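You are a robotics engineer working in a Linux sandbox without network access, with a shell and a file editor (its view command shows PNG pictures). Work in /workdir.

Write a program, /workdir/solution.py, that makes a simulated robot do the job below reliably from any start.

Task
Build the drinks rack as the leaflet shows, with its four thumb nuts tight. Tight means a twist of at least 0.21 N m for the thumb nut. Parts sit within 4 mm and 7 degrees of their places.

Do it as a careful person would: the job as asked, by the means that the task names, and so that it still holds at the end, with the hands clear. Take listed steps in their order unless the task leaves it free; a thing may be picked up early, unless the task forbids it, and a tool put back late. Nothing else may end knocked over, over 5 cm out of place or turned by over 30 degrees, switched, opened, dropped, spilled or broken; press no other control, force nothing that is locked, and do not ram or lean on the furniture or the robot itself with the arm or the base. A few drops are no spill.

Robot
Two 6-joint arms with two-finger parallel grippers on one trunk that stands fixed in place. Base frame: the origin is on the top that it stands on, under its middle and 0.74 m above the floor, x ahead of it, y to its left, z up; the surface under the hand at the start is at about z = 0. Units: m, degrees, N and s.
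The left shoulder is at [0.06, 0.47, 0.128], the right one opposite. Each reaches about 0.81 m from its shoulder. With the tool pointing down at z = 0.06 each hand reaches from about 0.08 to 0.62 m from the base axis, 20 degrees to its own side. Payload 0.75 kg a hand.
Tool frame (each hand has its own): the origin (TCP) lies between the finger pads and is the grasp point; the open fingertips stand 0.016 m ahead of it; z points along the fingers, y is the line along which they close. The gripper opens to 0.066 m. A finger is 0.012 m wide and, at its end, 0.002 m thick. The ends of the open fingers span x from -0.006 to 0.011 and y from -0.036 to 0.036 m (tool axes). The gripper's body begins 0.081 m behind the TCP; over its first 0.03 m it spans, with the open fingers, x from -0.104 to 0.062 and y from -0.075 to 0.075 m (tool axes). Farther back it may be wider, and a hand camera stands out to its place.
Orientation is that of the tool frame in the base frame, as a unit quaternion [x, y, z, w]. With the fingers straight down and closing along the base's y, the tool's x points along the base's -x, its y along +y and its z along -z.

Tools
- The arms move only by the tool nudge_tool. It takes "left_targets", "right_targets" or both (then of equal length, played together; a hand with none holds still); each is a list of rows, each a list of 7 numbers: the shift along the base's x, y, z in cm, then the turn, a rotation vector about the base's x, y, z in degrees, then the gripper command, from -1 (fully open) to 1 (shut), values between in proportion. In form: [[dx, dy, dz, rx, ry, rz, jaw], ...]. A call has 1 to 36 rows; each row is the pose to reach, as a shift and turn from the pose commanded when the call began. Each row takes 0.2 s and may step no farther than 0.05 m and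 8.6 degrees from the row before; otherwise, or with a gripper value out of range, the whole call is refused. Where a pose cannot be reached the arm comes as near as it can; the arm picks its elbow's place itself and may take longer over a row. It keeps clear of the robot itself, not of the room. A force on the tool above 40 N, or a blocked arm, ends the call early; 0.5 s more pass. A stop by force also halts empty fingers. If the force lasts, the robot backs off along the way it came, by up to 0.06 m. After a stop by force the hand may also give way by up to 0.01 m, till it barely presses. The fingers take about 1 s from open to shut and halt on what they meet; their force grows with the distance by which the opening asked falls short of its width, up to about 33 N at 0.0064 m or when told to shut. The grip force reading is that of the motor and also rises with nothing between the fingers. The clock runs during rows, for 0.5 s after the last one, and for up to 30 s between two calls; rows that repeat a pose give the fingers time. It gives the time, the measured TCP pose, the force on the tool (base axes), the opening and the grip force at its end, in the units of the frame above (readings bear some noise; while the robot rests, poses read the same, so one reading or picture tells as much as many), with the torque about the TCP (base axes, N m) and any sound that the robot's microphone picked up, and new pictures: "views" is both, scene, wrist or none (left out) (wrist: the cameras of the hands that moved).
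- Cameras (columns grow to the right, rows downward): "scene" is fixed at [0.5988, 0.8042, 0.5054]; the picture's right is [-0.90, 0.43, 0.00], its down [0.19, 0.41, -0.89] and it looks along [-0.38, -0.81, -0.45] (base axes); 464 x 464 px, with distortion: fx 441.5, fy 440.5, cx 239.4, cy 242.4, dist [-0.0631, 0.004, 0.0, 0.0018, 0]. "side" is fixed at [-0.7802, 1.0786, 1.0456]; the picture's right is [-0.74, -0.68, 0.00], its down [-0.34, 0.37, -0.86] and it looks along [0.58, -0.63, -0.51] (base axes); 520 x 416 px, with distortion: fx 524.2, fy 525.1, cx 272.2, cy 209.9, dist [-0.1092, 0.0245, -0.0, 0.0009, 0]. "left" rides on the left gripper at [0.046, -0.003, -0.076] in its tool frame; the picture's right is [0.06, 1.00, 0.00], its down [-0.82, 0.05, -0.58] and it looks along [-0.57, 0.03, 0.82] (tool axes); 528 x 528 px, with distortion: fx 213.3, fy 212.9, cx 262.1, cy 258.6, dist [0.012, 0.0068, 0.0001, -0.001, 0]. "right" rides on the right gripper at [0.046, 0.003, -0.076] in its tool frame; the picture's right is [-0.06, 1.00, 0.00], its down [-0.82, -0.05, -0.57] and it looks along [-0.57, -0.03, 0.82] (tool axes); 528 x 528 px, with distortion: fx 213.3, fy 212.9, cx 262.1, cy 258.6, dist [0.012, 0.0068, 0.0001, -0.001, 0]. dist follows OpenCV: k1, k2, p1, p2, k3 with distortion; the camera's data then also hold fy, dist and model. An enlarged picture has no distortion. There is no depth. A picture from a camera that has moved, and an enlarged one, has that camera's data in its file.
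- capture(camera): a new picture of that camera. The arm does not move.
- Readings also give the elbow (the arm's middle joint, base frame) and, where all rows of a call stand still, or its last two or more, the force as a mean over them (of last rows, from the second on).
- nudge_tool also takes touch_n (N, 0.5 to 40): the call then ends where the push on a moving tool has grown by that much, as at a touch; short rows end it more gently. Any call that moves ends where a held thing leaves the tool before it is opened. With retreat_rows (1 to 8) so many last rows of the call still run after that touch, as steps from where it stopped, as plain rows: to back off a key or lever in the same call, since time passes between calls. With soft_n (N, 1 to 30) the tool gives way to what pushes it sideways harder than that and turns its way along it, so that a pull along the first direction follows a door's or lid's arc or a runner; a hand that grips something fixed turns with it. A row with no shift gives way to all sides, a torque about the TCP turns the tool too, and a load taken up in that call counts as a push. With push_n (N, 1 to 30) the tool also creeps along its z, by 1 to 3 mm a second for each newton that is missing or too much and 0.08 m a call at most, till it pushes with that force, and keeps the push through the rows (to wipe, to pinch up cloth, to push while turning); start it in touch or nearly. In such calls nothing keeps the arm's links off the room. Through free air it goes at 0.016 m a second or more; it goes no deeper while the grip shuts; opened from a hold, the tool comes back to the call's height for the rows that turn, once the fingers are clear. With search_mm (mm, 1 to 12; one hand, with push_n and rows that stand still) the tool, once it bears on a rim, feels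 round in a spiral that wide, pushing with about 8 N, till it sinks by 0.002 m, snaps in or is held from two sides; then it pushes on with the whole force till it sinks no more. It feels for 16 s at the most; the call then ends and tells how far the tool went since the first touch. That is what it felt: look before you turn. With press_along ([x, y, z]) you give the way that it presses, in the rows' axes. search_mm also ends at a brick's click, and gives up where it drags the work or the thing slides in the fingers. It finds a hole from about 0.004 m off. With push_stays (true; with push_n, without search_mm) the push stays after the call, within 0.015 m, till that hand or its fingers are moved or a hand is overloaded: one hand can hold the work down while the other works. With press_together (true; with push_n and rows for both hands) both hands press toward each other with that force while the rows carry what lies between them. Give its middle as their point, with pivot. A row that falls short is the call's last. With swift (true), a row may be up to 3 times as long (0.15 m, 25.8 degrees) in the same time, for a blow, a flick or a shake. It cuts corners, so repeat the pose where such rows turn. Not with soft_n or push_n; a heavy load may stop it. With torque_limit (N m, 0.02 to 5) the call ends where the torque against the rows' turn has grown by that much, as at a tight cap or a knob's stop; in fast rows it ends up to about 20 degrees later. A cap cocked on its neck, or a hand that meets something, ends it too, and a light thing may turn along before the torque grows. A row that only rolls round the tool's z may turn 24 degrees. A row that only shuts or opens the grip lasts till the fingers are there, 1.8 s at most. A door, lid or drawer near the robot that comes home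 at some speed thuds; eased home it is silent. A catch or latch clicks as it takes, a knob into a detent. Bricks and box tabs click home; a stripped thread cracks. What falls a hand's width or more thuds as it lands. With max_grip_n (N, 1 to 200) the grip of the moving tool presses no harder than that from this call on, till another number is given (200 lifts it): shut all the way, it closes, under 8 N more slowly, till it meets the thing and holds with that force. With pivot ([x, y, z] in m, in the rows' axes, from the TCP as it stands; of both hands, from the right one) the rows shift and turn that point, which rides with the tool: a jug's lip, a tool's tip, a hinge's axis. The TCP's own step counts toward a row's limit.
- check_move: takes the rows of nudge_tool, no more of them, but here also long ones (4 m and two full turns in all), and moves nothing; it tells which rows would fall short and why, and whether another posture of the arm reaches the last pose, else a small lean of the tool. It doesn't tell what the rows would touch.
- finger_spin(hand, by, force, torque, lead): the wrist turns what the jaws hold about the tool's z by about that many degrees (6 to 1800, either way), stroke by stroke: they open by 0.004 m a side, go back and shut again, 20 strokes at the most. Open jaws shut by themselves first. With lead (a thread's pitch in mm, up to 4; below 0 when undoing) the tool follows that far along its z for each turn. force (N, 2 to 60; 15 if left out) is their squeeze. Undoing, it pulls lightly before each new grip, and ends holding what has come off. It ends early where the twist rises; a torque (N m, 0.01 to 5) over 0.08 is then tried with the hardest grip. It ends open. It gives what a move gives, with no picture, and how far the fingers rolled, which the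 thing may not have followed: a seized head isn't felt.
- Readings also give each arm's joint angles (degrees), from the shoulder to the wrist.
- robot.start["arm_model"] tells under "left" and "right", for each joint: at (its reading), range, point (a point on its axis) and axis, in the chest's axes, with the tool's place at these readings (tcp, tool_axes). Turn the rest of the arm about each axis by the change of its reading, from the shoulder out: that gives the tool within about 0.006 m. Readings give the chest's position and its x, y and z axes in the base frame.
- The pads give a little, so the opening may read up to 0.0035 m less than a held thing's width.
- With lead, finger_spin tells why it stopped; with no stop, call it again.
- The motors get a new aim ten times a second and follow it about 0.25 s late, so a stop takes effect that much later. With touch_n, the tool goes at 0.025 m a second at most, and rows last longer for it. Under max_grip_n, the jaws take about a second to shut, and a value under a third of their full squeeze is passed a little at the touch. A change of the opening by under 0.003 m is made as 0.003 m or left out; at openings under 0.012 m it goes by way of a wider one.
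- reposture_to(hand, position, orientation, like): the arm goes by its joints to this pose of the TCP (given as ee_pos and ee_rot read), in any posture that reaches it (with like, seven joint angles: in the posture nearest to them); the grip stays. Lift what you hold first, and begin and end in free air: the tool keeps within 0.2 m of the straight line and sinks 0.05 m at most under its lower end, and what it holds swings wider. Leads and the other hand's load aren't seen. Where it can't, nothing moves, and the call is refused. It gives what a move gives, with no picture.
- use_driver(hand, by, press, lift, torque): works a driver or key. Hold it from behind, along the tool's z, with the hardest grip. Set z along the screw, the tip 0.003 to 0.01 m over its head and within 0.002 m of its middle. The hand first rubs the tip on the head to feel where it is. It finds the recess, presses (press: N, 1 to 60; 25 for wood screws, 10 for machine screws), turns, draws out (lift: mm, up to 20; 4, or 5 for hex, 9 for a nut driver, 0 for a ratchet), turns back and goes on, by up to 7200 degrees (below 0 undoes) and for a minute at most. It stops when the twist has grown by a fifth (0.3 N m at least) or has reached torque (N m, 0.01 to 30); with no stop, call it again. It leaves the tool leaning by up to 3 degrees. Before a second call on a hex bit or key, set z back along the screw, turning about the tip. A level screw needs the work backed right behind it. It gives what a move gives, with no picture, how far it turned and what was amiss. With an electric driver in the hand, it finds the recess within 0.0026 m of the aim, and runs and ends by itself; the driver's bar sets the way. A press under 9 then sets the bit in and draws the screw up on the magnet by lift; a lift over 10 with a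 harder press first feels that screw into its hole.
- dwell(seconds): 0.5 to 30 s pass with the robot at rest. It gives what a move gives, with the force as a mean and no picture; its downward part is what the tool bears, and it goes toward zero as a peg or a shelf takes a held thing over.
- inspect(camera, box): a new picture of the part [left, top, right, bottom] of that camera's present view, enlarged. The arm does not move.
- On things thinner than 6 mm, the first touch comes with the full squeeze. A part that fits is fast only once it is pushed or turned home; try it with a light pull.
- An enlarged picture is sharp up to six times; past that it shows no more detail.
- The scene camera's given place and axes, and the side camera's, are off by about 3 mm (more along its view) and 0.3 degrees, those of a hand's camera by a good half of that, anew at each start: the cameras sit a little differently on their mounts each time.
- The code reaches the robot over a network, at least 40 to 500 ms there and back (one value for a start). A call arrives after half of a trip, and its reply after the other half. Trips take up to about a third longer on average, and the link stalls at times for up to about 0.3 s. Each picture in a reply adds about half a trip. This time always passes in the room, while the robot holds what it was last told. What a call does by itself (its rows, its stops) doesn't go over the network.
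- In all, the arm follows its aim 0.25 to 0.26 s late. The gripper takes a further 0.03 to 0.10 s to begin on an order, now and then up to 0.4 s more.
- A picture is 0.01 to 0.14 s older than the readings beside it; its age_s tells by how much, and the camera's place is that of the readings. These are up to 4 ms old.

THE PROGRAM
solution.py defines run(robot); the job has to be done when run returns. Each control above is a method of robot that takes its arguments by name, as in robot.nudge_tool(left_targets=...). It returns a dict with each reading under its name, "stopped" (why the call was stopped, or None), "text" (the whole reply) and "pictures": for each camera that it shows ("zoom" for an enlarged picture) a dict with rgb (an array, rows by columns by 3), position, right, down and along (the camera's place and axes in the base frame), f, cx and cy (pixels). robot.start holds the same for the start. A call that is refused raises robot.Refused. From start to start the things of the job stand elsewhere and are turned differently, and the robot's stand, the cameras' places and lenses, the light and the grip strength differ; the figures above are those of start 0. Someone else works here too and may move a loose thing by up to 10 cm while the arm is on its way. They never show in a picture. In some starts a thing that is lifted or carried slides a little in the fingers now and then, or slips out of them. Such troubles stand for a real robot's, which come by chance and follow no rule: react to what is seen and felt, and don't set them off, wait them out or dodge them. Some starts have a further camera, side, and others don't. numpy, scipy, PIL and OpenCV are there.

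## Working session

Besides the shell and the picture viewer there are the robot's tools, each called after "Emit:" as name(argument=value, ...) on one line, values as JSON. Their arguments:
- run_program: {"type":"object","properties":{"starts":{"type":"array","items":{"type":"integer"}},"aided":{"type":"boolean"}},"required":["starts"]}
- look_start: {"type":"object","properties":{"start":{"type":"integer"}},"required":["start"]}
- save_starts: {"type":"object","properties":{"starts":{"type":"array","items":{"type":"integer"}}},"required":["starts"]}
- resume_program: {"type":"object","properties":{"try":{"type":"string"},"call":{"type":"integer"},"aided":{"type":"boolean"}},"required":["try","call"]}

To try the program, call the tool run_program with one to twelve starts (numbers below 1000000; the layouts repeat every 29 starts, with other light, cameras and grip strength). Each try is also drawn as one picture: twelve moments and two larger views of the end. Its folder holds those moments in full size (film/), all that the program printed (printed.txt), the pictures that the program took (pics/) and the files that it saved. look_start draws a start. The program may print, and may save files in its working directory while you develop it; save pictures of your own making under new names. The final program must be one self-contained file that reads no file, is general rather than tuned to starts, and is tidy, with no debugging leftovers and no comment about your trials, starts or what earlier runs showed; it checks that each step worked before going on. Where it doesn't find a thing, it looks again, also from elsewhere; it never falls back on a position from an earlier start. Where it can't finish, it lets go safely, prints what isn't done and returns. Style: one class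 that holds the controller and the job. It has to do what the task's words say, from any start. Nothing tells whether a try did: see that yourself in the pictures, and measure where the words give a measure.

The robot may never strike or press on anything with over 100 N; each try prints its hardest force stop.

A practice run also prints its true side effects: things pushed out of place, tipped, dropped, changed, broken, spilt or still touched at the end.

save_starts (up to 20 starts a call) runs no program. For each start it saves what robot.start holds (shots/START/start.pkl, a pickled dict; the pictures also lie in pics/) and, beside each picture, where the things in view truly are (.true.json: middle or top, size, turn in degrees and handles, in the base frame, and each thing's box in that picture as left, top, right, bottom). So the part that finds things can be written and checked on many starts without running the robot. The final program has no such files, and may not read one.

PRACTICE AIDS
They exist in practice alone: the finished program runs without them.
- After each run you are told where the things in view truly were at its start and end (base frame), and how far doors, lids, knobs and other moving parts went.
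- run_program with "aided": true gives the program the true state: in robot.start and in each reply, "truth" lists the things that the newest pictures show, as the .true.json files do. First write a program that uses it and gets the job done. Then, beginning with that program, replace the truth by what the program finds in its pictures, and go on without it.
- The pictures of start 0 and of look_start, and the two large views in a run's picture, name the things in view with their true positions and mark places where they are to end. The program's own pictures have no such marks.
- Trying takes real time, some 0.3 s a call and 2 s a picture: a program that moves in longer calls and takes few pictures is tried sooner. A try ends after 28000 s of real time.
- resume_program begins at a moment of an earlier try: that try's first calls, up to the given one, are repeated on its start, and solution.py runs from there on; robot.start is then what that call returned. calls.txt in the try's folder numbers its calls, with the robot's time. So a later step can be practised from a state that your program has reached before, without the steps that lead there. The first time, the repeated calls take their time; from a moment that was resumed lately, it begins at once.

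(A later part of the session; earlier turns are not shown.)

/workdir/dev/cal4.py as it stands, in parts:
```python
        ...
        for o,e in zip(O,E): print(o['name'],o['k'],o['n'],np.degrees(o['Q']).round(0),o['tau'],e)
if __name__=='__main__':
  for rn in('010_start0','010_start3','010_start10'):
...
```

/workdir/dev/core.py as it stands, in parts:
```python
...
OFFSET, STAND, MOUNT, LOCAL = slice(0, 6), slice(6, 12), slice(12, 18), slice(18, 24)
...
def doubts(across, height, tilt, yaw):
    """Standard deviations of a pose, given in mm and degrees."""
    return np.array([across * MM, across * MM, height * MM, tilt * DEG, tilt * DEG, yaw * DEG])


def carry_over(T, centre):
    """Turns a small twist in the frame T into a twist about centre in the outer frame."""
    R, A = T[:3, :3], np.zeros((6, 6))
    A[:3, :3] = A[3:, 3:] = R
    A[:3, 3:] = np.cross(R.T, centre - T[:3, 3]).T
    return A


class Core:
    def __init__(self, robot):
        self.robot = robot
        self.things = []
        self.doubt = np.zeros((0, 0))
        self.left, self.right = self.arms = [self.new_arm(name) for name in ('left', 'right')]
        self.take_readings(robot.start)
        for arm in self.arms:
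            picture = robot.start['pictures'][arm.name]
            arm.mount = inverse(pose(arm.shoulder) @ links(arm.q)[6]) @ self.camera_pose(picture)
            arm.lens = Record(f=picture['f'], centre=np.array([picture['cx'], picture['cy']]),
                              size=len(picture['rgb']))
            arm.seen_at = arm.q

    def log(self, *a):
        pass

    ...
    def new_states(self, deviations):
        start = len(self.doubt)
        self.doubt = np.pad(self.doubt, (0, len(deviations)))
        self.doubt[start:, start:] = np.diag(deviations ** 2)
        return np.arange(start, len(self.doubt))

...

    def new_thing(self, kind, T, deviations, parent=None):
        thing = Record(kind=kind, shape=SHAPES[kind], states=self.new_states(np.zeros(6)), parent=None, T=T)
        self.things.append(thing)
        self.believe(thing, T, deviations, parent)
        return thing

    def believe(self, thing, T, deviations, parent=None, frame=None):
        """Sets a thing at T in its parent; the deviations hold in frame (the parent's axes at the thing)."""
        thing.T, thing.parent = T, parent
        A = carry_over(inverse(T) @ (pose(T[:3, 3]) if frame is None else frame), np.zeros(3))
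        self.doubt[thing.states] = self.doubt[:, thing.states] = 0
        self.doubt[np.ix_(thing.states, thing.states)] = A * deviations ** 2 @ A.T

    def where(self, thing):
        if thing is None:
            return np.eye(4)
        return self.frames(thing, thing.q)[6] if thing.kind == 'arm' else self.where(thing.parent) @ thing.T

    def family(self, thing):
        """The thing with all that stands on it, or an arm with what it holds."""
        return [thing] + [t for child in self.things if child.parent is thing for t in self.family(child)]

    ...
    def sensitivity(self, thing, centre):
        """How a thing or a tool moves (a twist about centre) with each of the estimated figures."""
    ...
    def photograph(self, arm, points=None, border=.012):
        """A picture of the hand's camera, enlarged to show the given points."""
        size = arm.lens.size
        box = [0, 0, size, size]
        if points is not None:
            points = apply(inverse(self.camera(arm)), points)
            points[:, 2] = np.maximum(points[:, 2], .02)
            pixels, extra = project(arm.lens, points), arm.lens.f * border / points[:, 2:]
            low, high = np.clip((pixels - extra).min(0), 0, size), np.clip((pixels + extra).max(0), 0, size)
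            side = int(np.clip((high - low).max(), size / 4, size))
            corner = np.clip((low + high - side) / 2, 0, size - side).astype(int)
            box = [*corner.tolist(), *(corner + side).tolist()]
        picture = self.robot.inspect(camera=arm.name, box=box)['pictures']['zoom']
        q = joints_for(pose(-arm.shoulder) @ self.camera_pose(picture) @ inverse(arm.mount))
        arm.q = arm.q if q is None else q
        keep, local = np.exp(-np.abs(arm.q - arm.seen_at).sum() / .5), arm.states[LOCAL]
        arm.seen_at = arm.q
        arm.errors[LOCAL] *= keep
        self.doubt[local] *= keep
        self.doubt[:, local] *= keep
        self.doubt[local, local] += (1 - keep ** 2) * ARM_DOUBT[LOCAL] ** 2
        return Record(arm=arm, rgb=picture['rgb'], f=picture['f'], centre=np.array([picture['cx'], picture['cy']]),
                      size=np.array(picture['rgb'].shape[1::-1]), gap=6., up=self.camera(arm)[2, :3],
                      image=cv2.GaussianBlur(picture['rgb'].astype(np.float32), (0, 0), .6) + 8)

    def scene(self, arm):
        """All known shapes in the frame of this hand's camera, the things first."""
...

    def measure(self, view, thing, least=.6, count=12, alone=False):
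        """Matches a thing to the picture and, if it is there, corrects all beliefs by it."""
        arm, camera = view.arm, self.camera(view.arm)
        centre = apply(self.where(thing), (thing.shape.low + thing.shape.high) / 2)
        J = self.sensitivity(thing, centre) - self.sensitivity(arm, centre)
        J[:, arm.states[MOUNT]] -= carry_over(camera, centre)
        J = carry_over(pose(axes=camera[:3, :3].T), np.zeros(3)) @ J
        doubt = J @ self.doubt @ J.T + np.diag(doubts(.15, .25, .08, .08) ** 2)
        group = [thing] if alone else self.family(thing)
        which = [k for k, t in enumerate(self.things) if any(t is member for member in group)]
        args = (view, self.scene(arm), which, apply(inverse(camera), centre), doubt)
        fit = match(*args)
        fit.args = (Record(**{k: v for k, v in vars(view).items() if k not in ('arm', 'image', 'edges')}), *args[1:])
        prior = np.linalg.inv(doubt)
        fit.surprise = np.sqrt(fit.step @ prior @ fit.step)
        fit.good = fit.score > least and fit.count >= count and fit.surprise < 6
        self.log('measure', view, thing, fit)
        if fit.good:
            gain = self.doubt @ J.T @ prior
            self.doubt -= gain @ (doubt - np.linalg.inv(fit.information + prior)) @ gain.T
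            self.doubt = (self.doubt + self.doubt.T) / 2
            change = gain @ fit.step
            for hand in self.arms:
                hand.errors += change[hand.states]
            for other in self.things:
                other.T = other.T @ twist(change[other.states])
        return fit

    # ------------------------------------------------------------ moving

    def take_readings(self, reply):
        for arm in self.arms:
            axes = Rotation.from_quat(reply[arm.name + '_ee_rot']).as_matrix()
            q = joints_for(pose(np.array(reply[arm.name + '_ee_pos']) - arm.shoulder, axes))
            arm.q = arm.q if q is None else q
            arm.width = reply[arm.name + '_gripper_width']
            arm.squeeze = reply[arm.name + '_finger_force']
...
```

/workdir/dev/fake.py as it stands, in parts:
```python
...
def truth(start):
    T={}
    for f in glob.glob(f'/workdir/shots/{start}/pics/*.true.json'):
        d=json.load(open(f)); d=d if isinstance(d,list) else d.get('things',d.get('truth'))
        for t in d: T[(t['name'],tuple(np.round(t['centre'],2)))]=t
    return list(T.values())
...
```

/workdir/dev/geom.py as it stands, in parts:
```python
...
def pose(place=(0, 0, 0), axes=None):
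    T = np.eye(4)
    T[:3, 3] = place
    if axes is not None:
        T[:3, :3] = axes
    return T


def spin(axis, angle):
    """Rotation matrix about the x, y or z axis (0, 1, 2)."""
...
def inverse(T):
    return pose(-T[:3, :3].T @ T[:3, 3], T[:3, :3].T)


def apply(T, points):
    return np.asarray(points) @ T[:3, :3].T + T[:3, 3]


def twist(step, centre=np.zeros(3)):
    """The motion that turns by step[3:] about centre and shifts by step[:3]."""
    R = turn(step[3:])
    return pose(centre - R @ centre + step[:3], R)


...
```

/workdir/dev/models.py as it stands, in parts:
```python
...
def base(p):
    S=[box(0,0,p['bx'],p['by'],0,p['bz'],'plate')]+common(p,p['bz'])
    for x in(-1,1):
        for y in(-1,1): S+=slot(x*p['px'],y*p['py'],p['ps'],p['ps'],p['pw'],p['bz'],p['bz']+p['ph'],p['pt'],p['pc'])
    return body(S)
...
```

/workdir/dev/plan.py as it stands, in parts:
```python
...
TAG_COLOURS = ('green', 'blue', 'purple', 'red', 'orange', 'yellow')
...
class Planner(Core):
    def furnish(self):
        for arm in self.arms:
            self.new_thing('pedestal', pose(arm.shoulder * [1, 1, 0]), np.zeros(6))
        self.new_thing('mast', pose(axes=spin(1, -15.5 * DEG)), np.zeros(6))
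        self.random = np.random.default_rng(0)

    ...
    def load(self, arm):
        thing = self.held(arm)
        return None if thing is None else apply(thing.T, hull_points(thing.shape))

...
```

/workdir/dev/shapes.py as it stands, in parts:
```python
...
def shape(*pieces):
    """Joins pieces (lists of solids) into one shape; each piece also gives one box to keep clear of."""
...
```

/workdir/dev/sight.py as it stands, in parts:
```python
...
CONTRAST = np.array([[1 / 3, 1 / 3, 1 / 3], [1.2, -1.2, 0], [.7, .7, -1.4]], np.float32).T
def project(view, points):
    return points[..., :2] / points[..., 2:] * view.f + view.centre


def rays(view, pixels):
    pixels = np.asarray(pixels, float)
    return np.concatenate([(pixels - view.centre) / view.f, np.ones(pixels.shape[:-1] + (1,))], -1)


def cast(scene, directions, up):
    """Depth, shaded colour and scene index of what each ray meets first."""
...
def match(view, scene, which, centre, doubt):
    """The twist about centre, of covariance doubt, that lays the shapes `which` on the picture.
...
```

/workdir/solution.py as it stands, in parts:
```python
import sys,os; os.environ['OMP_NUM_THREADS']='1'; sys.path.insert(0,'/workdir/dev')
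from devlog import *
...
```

View /workdir/tmp/t.png

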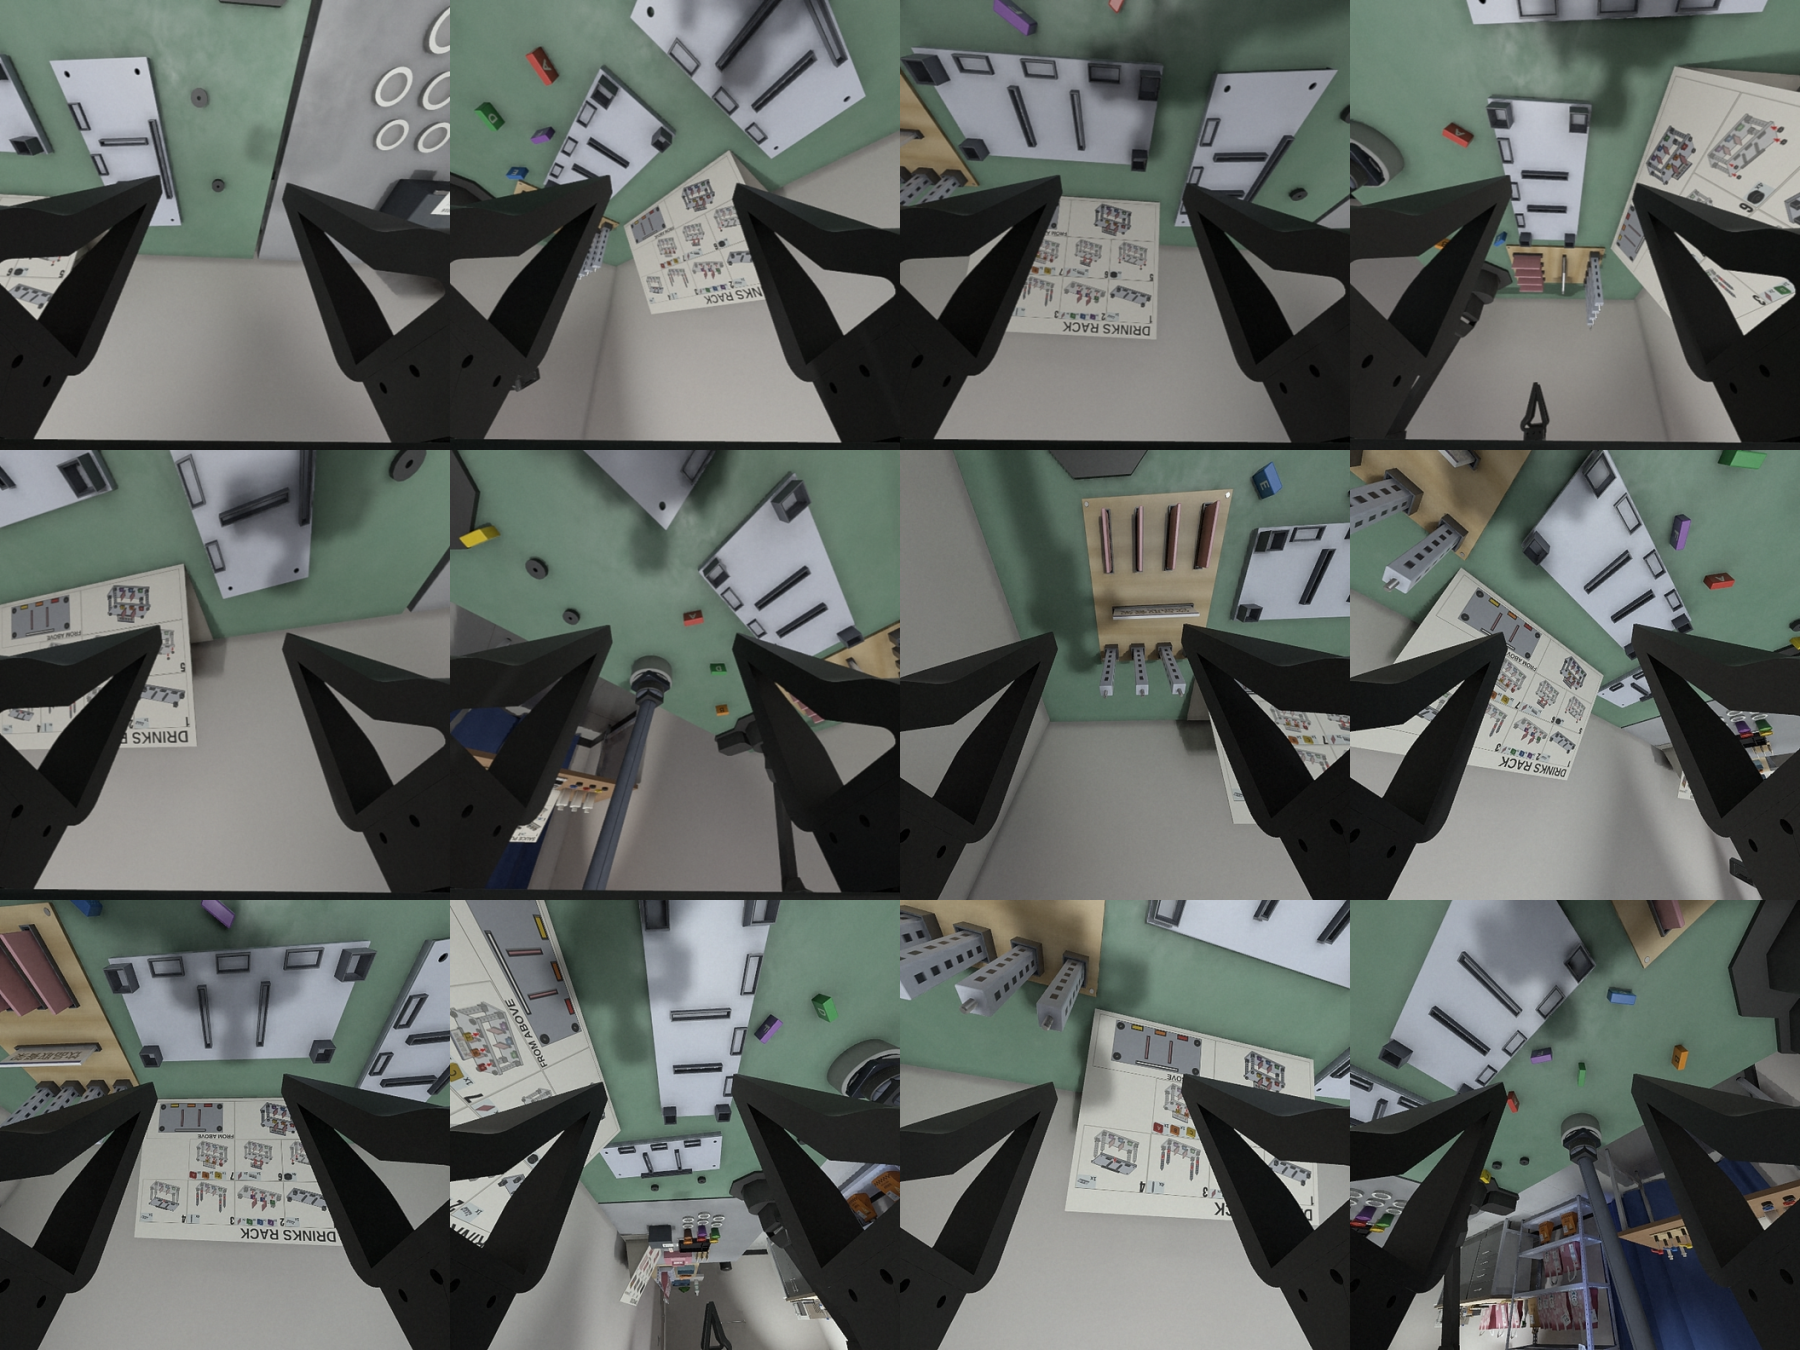

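```bash
cd /workdir/dev; python3 - <<'E'
s=open('core.py').read()
s=s.replace('''        self.things = []
''','''        self.everything = []
''')
s=s.replace('''    def new_thing(self, kind, T, deviations, parent=None):
        thing = Record(kind=kind, shape=SHAPES[kind], states=self.new_states(np.zeros(6)), parent=None, T=T)
        self.things.append(thing)
        self.believe(thing, T, deviations, parent)
        return thing
''','''    def new_thing(self, kind, T=None, deviations=np.zeros(6), parent=None):
        thing = Record(kind=kind, shape=SHAPES[kind], states=self.new_states(np.zeros(6)), parent=None, T=None)
        self.everything.append(thing)
        if T is not None:
            self.believe(thing, T, deviations, parent)
        return thing

    @property
    def things(self):
        """The things whose place is known."""
        return [thing for thing in self.everything if thing.T is not None]
''')
a=s.index("    def measure(self"); b=s.index("    # ------------------------------------------------------------ moving")
s=s[:a]+'''    def compare(self, view, thing):
        """Matches a thing, with what stands on it, to the picture."""
        arm, camera = view.arm, self.camera(view.arm)
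        centre = apply(self.where(thing), (thing.shape.low + thing.shape.high) / 2)
        J = self.sensitivity(thing, centre) - self.sensitivity(arm, centre)
        J[:, arm.states[MOUNT]] -= carry_over(camera, centre)
        J = carry_over(pose(axes=camera[:3, :3].T), np.zeros(3)) @ J
        doubt = J @ self.doubt @ J.T + np.diag(doubts(.15, .25, .08, .08) ** 2)
        group = self.family(thing)
        which = [k for k, t in enumerate(self.things) if any(t is member for member in group)]
        args = (view, self.scene(arm), which, apply(inverse(camera), centre), doubt)
        fit = match(*args)
        fit.args = (Record(**{k: v for k, v in vars(view).items() if k not in ('arm', 'image', 'edges')}), *args[1:])
        fit.J, fit.doubt, fit.T = J, doubt, thing.T
        fit.surprise = np.sqrt(fit.step @ np.linalg.solve(doubt, fit.step))
        return fit

    def accept(self, fit):
        """Corrects all beliefs by a match."""
        prior = np.linalg.inv(fit.doubt)
        gain = self.doubt @ fit.J.T @ prior
        self.doubt -= gain @ (fit.doubt - np.linalg.inv(fit.information + prior)) @ gain.T
        self.doubt = (self.doubt + self.doubt.T) / 2
        change = gain @ fit.step
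        for arm in self.arms:
            arm.errors += change[arm.states]
        for thing in self.things:
            thing.T = thing.T @ twist(change[thing.states])

    def measure(self, view, thing, guesses=(), least=.6, count=12):
        """Looks for a thing where it is believed to be, and at the guesses. True if the picture shows it."""
        believed, best = thing.T, None
        for thing.T in (believed, *guesses):
            fit = self.compare(view, thing)
            fit.good = fit.score > least and fit.count >= count and fit.surprise < 6
            self.log('measure', view, thing, fit)
            if fit.good and (best is None or fit.score > best.score + .02):
                best = fit
        thing.T = believed if best is None else best.T
        if best is not None:
            self.accept(best)
        return best is not None

'''+s[b:]
s=s.replace('''        return Record(arm=arm, rgb=picture['rgb']''','''        return Record(arm=arm, q=arm.q, rgb=picture['rgb']''')
open('core.py','w').write(s)
E
cat > search.py <<'E'
from plan import *

# ---------------------------------------------------------------- finding things

CELL = .004
FIELD = np.array([(-.07, -.56), (.62, .56)])
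TINTED = ('table', 'plate', 'wood', 'card', 'nut', 'divider') + TAG_COLOURS


def tint(colours):
    return np.log(np.asarray(colours, np.float32) + 8) @ CONTRAST


class Search(Planner):
    def sort_colours(self, view):
        """Names the colour of each pixel (an index into TINTED), with the light judged by the table."""
        tints = np.log(cv2.GaussianBlur(view.image, (0, 0), .7)) @ CONTRAST
        green = (tints[..., 1] < -.15) & (tints[..., 1] > -.6) & (tints[..., 2] > -.1)
        if green.sum() > 500:
            tints += tint(COLOURS['table']) - np.median(tints[green], axis=0)
        view.tints = tints
        distances = [(((tints - tint(COLOURS[name])) * np.float32([.3, 1, 1])) ** 2).sum(2) for name in TINTED]
        return np.argmin(distances, axis=0)

    def plate_guesses(self, view, colours, kind):
        """Poses at which the outline of a large flat thing fits the colours, seen from above."""
        low, high = SHAPES[kind].boxes[0]
        x, y = np.meshgrid(*[np.arange(a - .1, b + .1, CELL) for a, b in FIELD.T])
        points = apply(inverse(self.camera(view.arm)), np.dstack([x, y, 0 * x + high[2]]))
        pixels = np.where(points[..., 2:] > .02, project(view, points), -9).astype(np.float32)
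        body = TINTED.index('wood' if kind == 'tray' else 'plate')
        likeness = np.float32(colours == body) - np.float32(colours == TINTED.index('table'))
        above = cv2.remap(likeness, pixels[..., 0], pixels[..., 1], cv2.INTER_LINEAR)
        above[(x < FIELD[0, 0]) | (x > FIELD[1, 0]) | (y < FIELD[0, 1]) | (y > FIELD[1, 1])] = 0
        grid = np.dstack(np.meshgrid(*[np.arange(-55, 56) * CELL] * 2))
        yaws, scores = np.arange(0, 180, 4) * DEG, []
        for yaw in yaws:
            outside = (np.abs(grid @ spin(2, yaw)[:2, :2]) - (high - low)[:2] / 2).max(2)
            template = np.select([outside < -.03, outside < 0, outside < .02], [.4, 1, -1]).astype(np.float32)
            scores.append(cv2.filter2D(above, -1, template, borderType=cv2.BORDER_CONSTANT) / np.abs(template).sum())
        turned, scores = np.argmax(scores, axis=0), np.max(scores, axis=0)
        for _ in range(2):
            best = np.unravel_index(scores.argmax(), scores.shape)
            if scores[best] < .4:
                return
            self.log('  peak', kind, scores[best], x[best], y[best], yaws[turned[best]] / DEG)
            scores[np.hypot(x - x[best], y - y[best]) < .15] = 0
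            yield [pose((x[best], y[best], 0), spin(2, yaws[turned[best]] + half)) @ pose(-(low + high) * [.5, .5, 0])
                   for half in (0, np.pi)]

    def suppose(self, thing, view, T, deviations):
        """Sets a thing at T, where this view seems to show it, so that its error follows the camera's."""
        self.believe(thing, T, deviations)
        ray, J = T[:3, 3] - self.camera(view.arm)[:3, 3], self.sensitivity(view.arm, T[:3, 3])
        J[:2] -= np.outer(ray[:2] / ray[2], J[2])
        J[2:5] = 0
        follows = np.eye(len(self.doubt))
        follows[thing.states] += carry_over(pose(axes=T[:3, :3].T), np.zeros(3)) @ J
        self.doubt = follows @ self.doubt @ follows.T

    def find_plates(self, view, colours):
        """Finds those of the base, the deck and the tray that are still unknown."""
        deviations = doubts(6, .1, .03, 2.5)
        for rivals in ((self.base, self.deck), (self.tray,)):
            if all(thing.T is not None for thing in rivals):
                continue
            for guesses in self.plate_guesses(view, colours, rivals[0].kind):
                if any(t.T is not None and np.linalg.norm((self.where(t) - guesses[0])[:2, 3]) < .1 for t in rivals):
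                    continue
                fits = []
                for rival, T in product(rivals, guesses):
                    trial = self.trials[rival.kind]
                    self.suppose(trial, view, T, deviations)
                    fits.append((self.compare(view, trial), rival))
                    fits[-1][0].good = True
                    self.log('measure', view, trial, fits[-1][0])
                    trial.T = None
                (fit, thing), (second, _) = sorted(fits, key=lambda entry: -entry[0].score)[:2]
                if thing.T is None and fit.count > 150 and fit.score > max(.6, second.score + .08):
                    self.suppose(thing, view, fit.T, deviations)
                    self.measure(view, thing)
E
cat > rs.py <<'E'
import os; os.environ['OMP_NUM_THREADS']='1'
from devlog import *
from search import *
import fake,sys
class Rb:
    def inspect(s,camera,box): return dict(pictures=dict(zoom=s.pic))
class X(Log,Search):
    save_fits=False
    def say(s,*a):
        if s.loud: print(*a)
def replay(k,loud=False):
    r=Rb(); r.start,kept=pickle.load(open(f'/workdir/runs/016_start{k}/kept.pkl','rb')); s=X(r); s.loud=loud; s.furnish()
    s.base,s.deck,s.tray=[s.new_thing(n) for n in('base','deck','tray')]; s.trials={n:s.new_thing(n) for n in('base','deck','tray')}
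    views=[]; when={}
    for i,e in enumerate(kept):
        for a,q in zip(s.arms,e['q']): a.q=q
        r.pic=e['pic']; v=s.photograph(getattr(s,e['arm'])); views.append(v); s.say('VIEW',i)
        for t in(s.base,s.deck,s.tray):
            if t.T is not None: s.measure(v,t,count=100)
        s.find_plates(v,s.sort_colours(v))
        for t in(s.base,s.deck,s.tray):
            if t.T is not None: when.setdefault(t.kind,i)
    return s,views,when
if __name__=='__main__':
  for k in map(int,sys.argv[2:]):
    t0=time.time(); s,views,when=replay(k,sys.argv[1]=='v'); tr=fake.truth(k)
    sg=np.array([t for t in tr if 'sign' in t['name']][0]['centre']); dk=[t for t in tr if 'deck' in t['name']][0]
    def e(t,p,yaw=0): return None if t.T is None else np.r_[(t.T[:2,3]-p[:2])*1000,(np.degrees(np.arctan2(t.T[1,0],t.T[0,0]))-yaw+180)%360-180].round(1)
    print(k,round(time.time()-t0,1),when,e(s.base,sg+[-.045,.325,0]),e(s.tray,sg),e(s.deck,np.array(dk['centre']),dk['yaw']+90))
E
python3 rs.py v 6 2>&1 | head -90
```

```text
VIEW 0
  peak base 0.509286 0.38600000000000045 0.2600000000000008 96.0
  pic1 left base score 0.50 n 456 surprise 0.6 [-1.31 -1.79  4.37  0.93 -0.41  0.53] 
  pic1 left base score 0.40 n 501 surprise 1.0 [ 7.12  0.92 -1.25 -0.85 -0.01 -0.18] 
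  pic1 left deck score 0.85 n 487 surprise 0.6 [-1.83 -2.31  4.97  1.34 -0.35  0.6 ] 
  pic1 left deck score 0.65 n 444 surprise 0.7 [-1.87 -2.24  4.79  1.35 -0.52  0.44] 
  pic1 left deck score 0.85 n 487 surprise 0.6 [-1.83 -2.31  4.97  1.34 -0.35  0.6 ] 
VIEW 1
  pic2 left deck score 0.78 n 599 surprise 1.1 [ 5.43  1.27 -2.17  0.46  0.13  0.36] 
  peak base 0.59938854 0.3180000000000004 -0.0679999999999995 0.0
  pic2 left base score 0.80 n 413 surprise 0.5 [ 1.56  0.83  0.01 -0.14  0.13 -0.17] 
  pic2 left base score 0.55 n 373 surprise 0.6 [ 1.63  1.2  -0.49 -0.17  0.06 -0.2 ] 
  pic2 left deck score 0.66 n 384 surprise 0.4 [ 1.36  1.01  0.36 -0.11  0.14 -0.16] 
  pic2 left deck score 0.38 n 396 surprise 0.4 [ 1.01  1.06  0.06 -0.08  0.02 -0.12] 
  pic2 left base score 0.80 n 413 surprise 0.5 [ 1.56  0.83  0.01 -0.14  0.13 -0.17] 
  peak base 0.5642803 0.40200000000000047 0.2560000000000008 96.0
VIEW 2
  pic3 left base score 0.73 n 807 surprise 0.2 [ 0.08 -0.31  0.23 -0.02  0.01  0.05] 
  pic3 left deck score 0.85 n 452 surprise 0.5 [ 0.32  0.18 -0.37 -0.04  0.    0.03] 
VIEW 3
  pic4 left base score 0.77 n 522 surprise 0.2 [ 0.2   0.18  0.16 -0.03  0.02 -0.02] 
  pic4 left deck score 0.87 n 365 surprise 0.5 [ 0.06  0.16  0.19  0.   -0.   -0.01] 
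  peak tray 0.4999088 0.3380000000000004 -0.3879999999999998 0.0
  pic4 left tray score 0.61 n 363 surprise 0.7 [ 0.73  3.    2.71 -0.04  0.02 -0.04] 
  pic4 left tray score 0.27 n 358 surprise 0.6 [-1.3   2.86  2.9  -0.02 -0.41  0.37] 
  pic4 left tray score 0.61 n 363 surprise 0.7 [ 0.73  3.    2.71 -0.04  0.02 -0.04] 
VIEW 4
  pic5 left base score 0.89 n 151 surprise 0.4 [-0.27  0.24  0.11  0.01 -0.06 -0.02] 
  pic5 left deck score 0.77 n 494 surprise 0.3 [ 0.07 -0.08 -0.09  0.01 -0.   -0.01] 
VIEW 5
  pic6 left base score 0.78 n 500 surprise 0.4 [-0.53 -0.53  0.07  0.04 -0.02 -0.04] 
  pic6 left deck score 0.85 n 99 surprise 0.5 [-0.07  0.17  0.12 -0.02  0.   -0.04] REJECT
  pic6 left tray score 0.80 n 56 surprise 1.2 [ 0.82  0.19 -0.83 -0.    0.09  0.03] REJECT
VIEW 6
  pic7 right base score 0.83 n 305 surprise 1.4 [ 6.97 12.95 -1.24 -2.37  0.79  1.38] 
  pic7 right tray score 0.67 n 730 surprise 0.8 [-1.03  1.23 -1.41 -0.04 -0.26 -0.08] 
VIEW 7
  pic8 right base score 0.81 n 594 surprise 1.2 [ 3.    0.78  2.24 -0.16 -0.15  0.02] 
  pic8 right deck score 0.84 n 170 surprise 0.5 [ 0.06  0.55 -0.42 -0.11 -0.01 -0.04] 
  pic8 right tray score 0.68 n 260 surprise 0.5 [-0.1   0.28 -0.45 -0.   -0.06 -0.07] 
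VIEW 8
  pic9 right base score 0.77 n 866 surprise 1.4 [ 1.74 -2.17 -2.76 -0.    0.18  0.09] 
  pic9 right deck score 0.82 n 298 surprise 0.6 [ 0.03  0.25 -0.29 -0.16  0.02 -0.  ] 
  pic9 right tray score 0.65 n 450 surprise 1.2 [-0.27  0.71 -0.87 -0.16 -0.09 -0.07] 
VIEW 9
  pic10 right base score 0.81 n 598 surprise 0.7 [-1.04  0.13  0.3  -0.02 -0.12 -0.01] 
  pic10 right deck score 0.83 n 443 surprise 0.4 [-0.25  0.01 -0.02  0.02 -0.05 -0.01] 
VIEW 10
  pic11 right base score 0.84 n 174 surprise 0.8 [ 0.21 -0.26 -0.85  0.08  0.04  0.06] 
  pic11 right deck score 0.64 n 61 surprise 0.1 [ 0.03  0.04 -0.09 -0.    0.01  0.01] REJECT
  pic11 right tray score 0.58 n 381 surprise 0.7 [-0.25  0.29 -0.01 -0.03 -0.   -0.04] REJECT
VIEW 11
  pic12 right base score 0.79 n 577 surprise 0.8 [-0.85 -0.18  0.05  0.02 -0.03 -0.  ] 
  pic12 right deck score 0.84 n 103 surprise 0.6 [-0.14  0.15 -0.43 -0.02 -0.04 -0.  ] 
  pic12 right tray score 0.71 n 103 surprise 0.8 [ 0.14 -0.04 -0.26  0.    0.05 -0.05] 
6 6.2 {'deck': 0, 'base': 1, 'tray': 3} [-2.  -4.9 -0.8] [-6.5 -5.7 -0.8] [ 2.8 -5.4 -0.8]
```

```bash
cd /workdir/dev; python3 - <<'E'
s=open('core.py').read()
s=s.replace("if thing.T is not None]\n","if thing.T is not None and getattr(thing.parent, 'T', 0) is not None]\n")
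open('core.py','w').write(s)
s=open('search.py').read()
a=s.index("    def find_plates")
s=s[:a]+'''    def find_plates(self, view, colours):
        """Finds those of the base, the deck and the tray that are still unknown."""
        deviations = doubts(6, .1, .03, 2.5)
        for alike in ((self.base, self.deck), (self.tray,)):
            if all(thing.T is not None for thing in alike):
                continue
            for guesses in self.plate_guesses(view, colours, alike[0].kind):
                if any(t.T is not None and np.linalg.norm((self.where(t) - guesses[0])[:2, 3]) < .1 for t in alike):
                    continue
                fits = []
                for thing, T in product([thing for thing in alike if thing.T is None], guesses):
                    self.suppose(thing, view, T, deviations)
                    fits.append((self.compare(view, thing), thing))
                    fits[-1][0].good = True
                    self.log('measure', view, thing, fits[-1][0])
                    thing.T = None
                fits.sort(key=lambda entry: -entry[0].score)
                if fits and fits[0][0].count > 200 and fits[0][0].score > max(.62, fits[1][0].score + .08):
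                    fit, thing = fits[0]
                    self.suppose(thing, view, fit.T, deviations)
                    self.measure(view, thing)
'''
open('search.py','w').write(s)
s=open('rs.py').read()
s=s.replace("; s.trials={n:s.new_thing(n) for n in('base','deck','tray')}","""
    for kd,P in(('divider',TRAY_DIVIDERS),('post',TRAY_POSTS),('sign',[(0,0)])):
        for p in P: s.new_thing(kd,pose(np.r_[p,8]*MM),doubts(.5,.1,.3,.5),s.tray)""")
s=s.replace("    print(k,round(time","    pickle.dump((s.everything,s.arms,s.doubt,views),open(f'/workdir/tmp/sv{k}.pkl','wb'))\n    print(k,round(time")
open('rs.py','w').write(s)
E
(python3 rs.py q 0 1 2 3 4 5 > /tmp/a.txt 2>&1 &  python3 rs.py q 6 7 8 9 10 11 >/tmp/b.txt 2>&1; wait); cat /tmp/a.txt /tmp/b.txt
cat > /tmp/cs.py <<'E'
import sys; sys.path.insert(0,'/workdir/dev')
from rs import *
from collections import defaultdict
D=defaultdict(list)
for k in range(12):
    r=Rb(); r.start=pickle.load(open(f'/workdir/shots/{k}/start.pkl','rb')); s=X(r); s.loud=0
    s.everything,s.arms,s.doubt,views=pickle.load(open(f'/workdir/tmp/sv{k}.pkl','rb')); s.left,s.right=s.arms
    tr=fake.truth(k); base=[t for t in s.things if t.kind=='base'][0]; sg=np.array([t for t in tr if 'sign' in t['name']][0]['centre'])
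    G=base.T@inverse(pose([sg[0]-.045,sg[1]+.325,0]))
    s.new_thing('leaflet',base.T@pose((.185,0,0),spin(1,30*DEG)))
    for t in tr:
        c=np.array(t['centre'])*[1,1,0]
        if 'tag' in t['name']: s.new_thing(t['name'].split()[0],G@pose(c,spin(2,(t['yaw']+90)*DEG)))
        if 'nut' in t['name']: s.new_thing('nut',G@pose(c))
    for v in views:
        v.arm.q=v.q; sc=s.scene(v.arm)
        u=np.dstack(np.meshgrid(np.arange(0,528,2),np.arange(0,300,2))).reshape(-1,2)
        d,col,who=cast(sc,rays(v,u),v.up); who=who.reshape(150,264); names=[t.kind for t in s.things]+['table']
        for i,n in enumerate(names):
            m=cv2.erode((who==i).astype(np.uint8),np.ones((3,3)))>0
            if m.sum()>4: 
                x=v.tints[:300:2,::2][m]; D[n].append(np.median(x,0))
for n,x in D.items():
    x=np.array(x); print(f'{n:9s}',len(x),'nom',tint(COLOURS[n]) if n in COLOURS else '', 'p5',np.percentile(x,5,0),'p50',np.median(x,0),'p95',np.percentile(x,95,0))
E
python3 /tmp/cs.py
```

```text
0 6.4 {'deck': 0, 'base': 1, 'tray': 3} [-5.5 -0.4  0.4] [-3.6 -0.1  0.3] [-7.4 -0.4  0.4]
1 7.2 {'deck': 0, 'base': 1, 'tray': 3} [-0.6 -4.1 -0.2] [-1.8 -4.3 -0.2] [ 0.9 -3.7 -0.6]
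2 7.3 {'deck': 0, 'base': 1, 'tray': 3} [2.8 4.8 0.5] [5.8 5.1 0.4] [-0.2  5.5  0.8]
3 7.4 {'base': 1, 'deck': 2, 'tray': 3} [ 6.6  0.3 -0. ] [ 6.6  0.1 -0. ] [ 6.8  0.4 -0.2]
4 7.6 {'deck': 0, 'base': 1, 'tray': 3} [-4.4  0.4 -0.2] [-5.8  0.2 -0.3] [-2.8  0.6 -0.1]
5 6.8 {'deck': 0, 'base': 1, 'tray': 3} [1.7 0.1 0.5] [4.5 0.5 0.4] [-0.5  0.1  0.4]
6 6.5 {'deck': 0, 'base': 1, 'tray': 3} [-2.2 -5.1 -0.8] [-6.9 -5.8 -0.9] [ 2.9 -5.6 -0.8]
7 6.9 {'deck': 0, 'base': 1, 'tray': 3} [-6.   4.3  0.7] [-1.8  4.9  0.7] [-10.    5.1   0.8]
8 7.5 {'deck': 0, 'base': 1, 'tray': 3} [ 7.9 -1.9 -0.2] [ 6.7 -2.2 -0.2] [ 9.  -2.  -0.3]
9 6.5 {'deck': 0, 'base': 1, 'tray': 3} [-4.8  3.2  0.5] [-2.2  3.4  0.4] [-7.1  3.5  0.5]
10 6.8 {'deck': 0, 'base': 1, 'tray': 3} [3.6 4.6 0.5] [6.5 5.  0.5] [0.6 5.6 0.9]
11 7.1 {'deck': 0, 'base': 1, 'tray': 3} [4.5 0.7 0.4] [6.6 1.2 0.3] [ 2.8  0.7 -0.1]
pedestal  64 nom  p5 [ 3.67 -0.17  0.03] p50 [ 4.1  -0.11  0.05] p95 [ 4.49 -0.08  0.09]
base      144 nom  p5 [ 4.95 -0.14 -0.08] p50 [ 5.16 -0.13 -0.06] p95 [ 5.24 -0.1  -0.03]
deck      129 nom  p5 [ 4.65 -0.14 -0.08] p50 [ 5.09 -0.13 -0.06] p95 [ 5.22 -0.1  -0.03]
table     144 nom [ 4.72 -0.31  0.08] p5 [ 4.71 -0.32  0.07] p50 [ 4.73 -0.31  0.08] p95 [ 4.77 -0.27  0.08]
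tray      116 nom  p5 [4.34 0.01 0.34] p50 [4.84 0.04 0.44] p95 [4.93 0.06 0.49]
post      174 nom [ 5.18  0.   -0.13] p5 [ 4.5  -0.14 -0.06] p50 [ 4.71 -0.12 -0.04] p95 [4.79 0.18 0.15]
sign      65 nom [5.3  0.03 0.02] p5 [ 4.58 -0.06  0.11] p50 [ 4.74 -0.03  0.17] p95 [4.83 0.2  0.3 ]
leaflet   104 nom  p5 [ 4.89 -0.1   0.08] p50 [ 5.12 -0.09  0.09] p95 [ 5.18 -0.07  0.17]
red       67 nom [4.41 1.58 0.92] p5 [3.95 0.38 0.46] p50 [4.25 0.65 0.68] p95 [4.71 0.84 0.83]
orange    70 nom [4.67 0.67 1.92] p5 [3.96 0.26 0.86] p50 [4.23 0.33 1.19] p95 [4.78 0.5  1.41]
yellow    87 nom [4.92 0.14 1.8 ] p5 [ 4.08 -0.04  0.81] p50 [4.54 0.01 1.36] p95 [5.02 0.06 1.7 ]
purple    66 nom [ 4.75  0.81 -0.84] p5 [ 4.08  0.02 -0.48] p50 [ 4.39  0.15 -0.41] p95 [ 4.85  0.27 -0.27]
mast      49 nom  p5 [ 4.   -0.19 -0.01] p50 [ 4.13 -0.16  0.04] p95 [ 4.33 -0.13  0.07]
green     53 nom [ 4.44 -1.23  0.18] p5 [ 3.87 -0.86  0.2 ] p50 [ 4.33 -0.74  0.28] p95 [ 4.76 -0.51  0.31]
blue      67 nom [ 4.61 -0.74 -1.41] p5 [ 4.02 -0.66 -0.84] p50 [ 4.29 -0.57 -0.72] p95 [ 4.79 -0.29 -0.51]
divider   119 nom [5.14 0.44 0.16] p5 [4.13 0.12 0.14] p50 [4.43 0.28 0.27] p95 [5.01 0.58 0.48]
```

```bash
cd /workdir/dev; python3 - <<'E'
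from sight import *
M=np.linalg.inv(CONTRAST)
for n,t in dict(table=(4.72,-.31,.08),plate=(5.15,-.13,-.06),card=(5.12,-.09,.09),wood=(4.87,.04,.44),red=(4.55,.65,.68),orange=(4.6,.33,1.19),yellow=(4.8,.01,1.36),purple=(4.65,.15,-.41),green=(4.55,-.74,.28),blue=(4.55,-.57,-.72),divider=(4.8,.3,.22),sign=(5.1,-.05,.15)).items():
    print(n,np.round(np.exp((np.array(t)-[0,-.12,.04])@M)-8))
E
```

```text
table [ 97. 115. 102.]
plate [160. 161. 173.]
card [163. 159. 155.]
wood [145. 126. 100.]
red [144.  72.  62.]
orange [150. 100.  50.]
yellow [168. 150.  57.]
purple [ 97.  76. 122.]
green [ 69. 122.  76.]
blue [ 57.  87. 128.]
divider [143.  98. 104.]
sign [165. 156. 148.]
```

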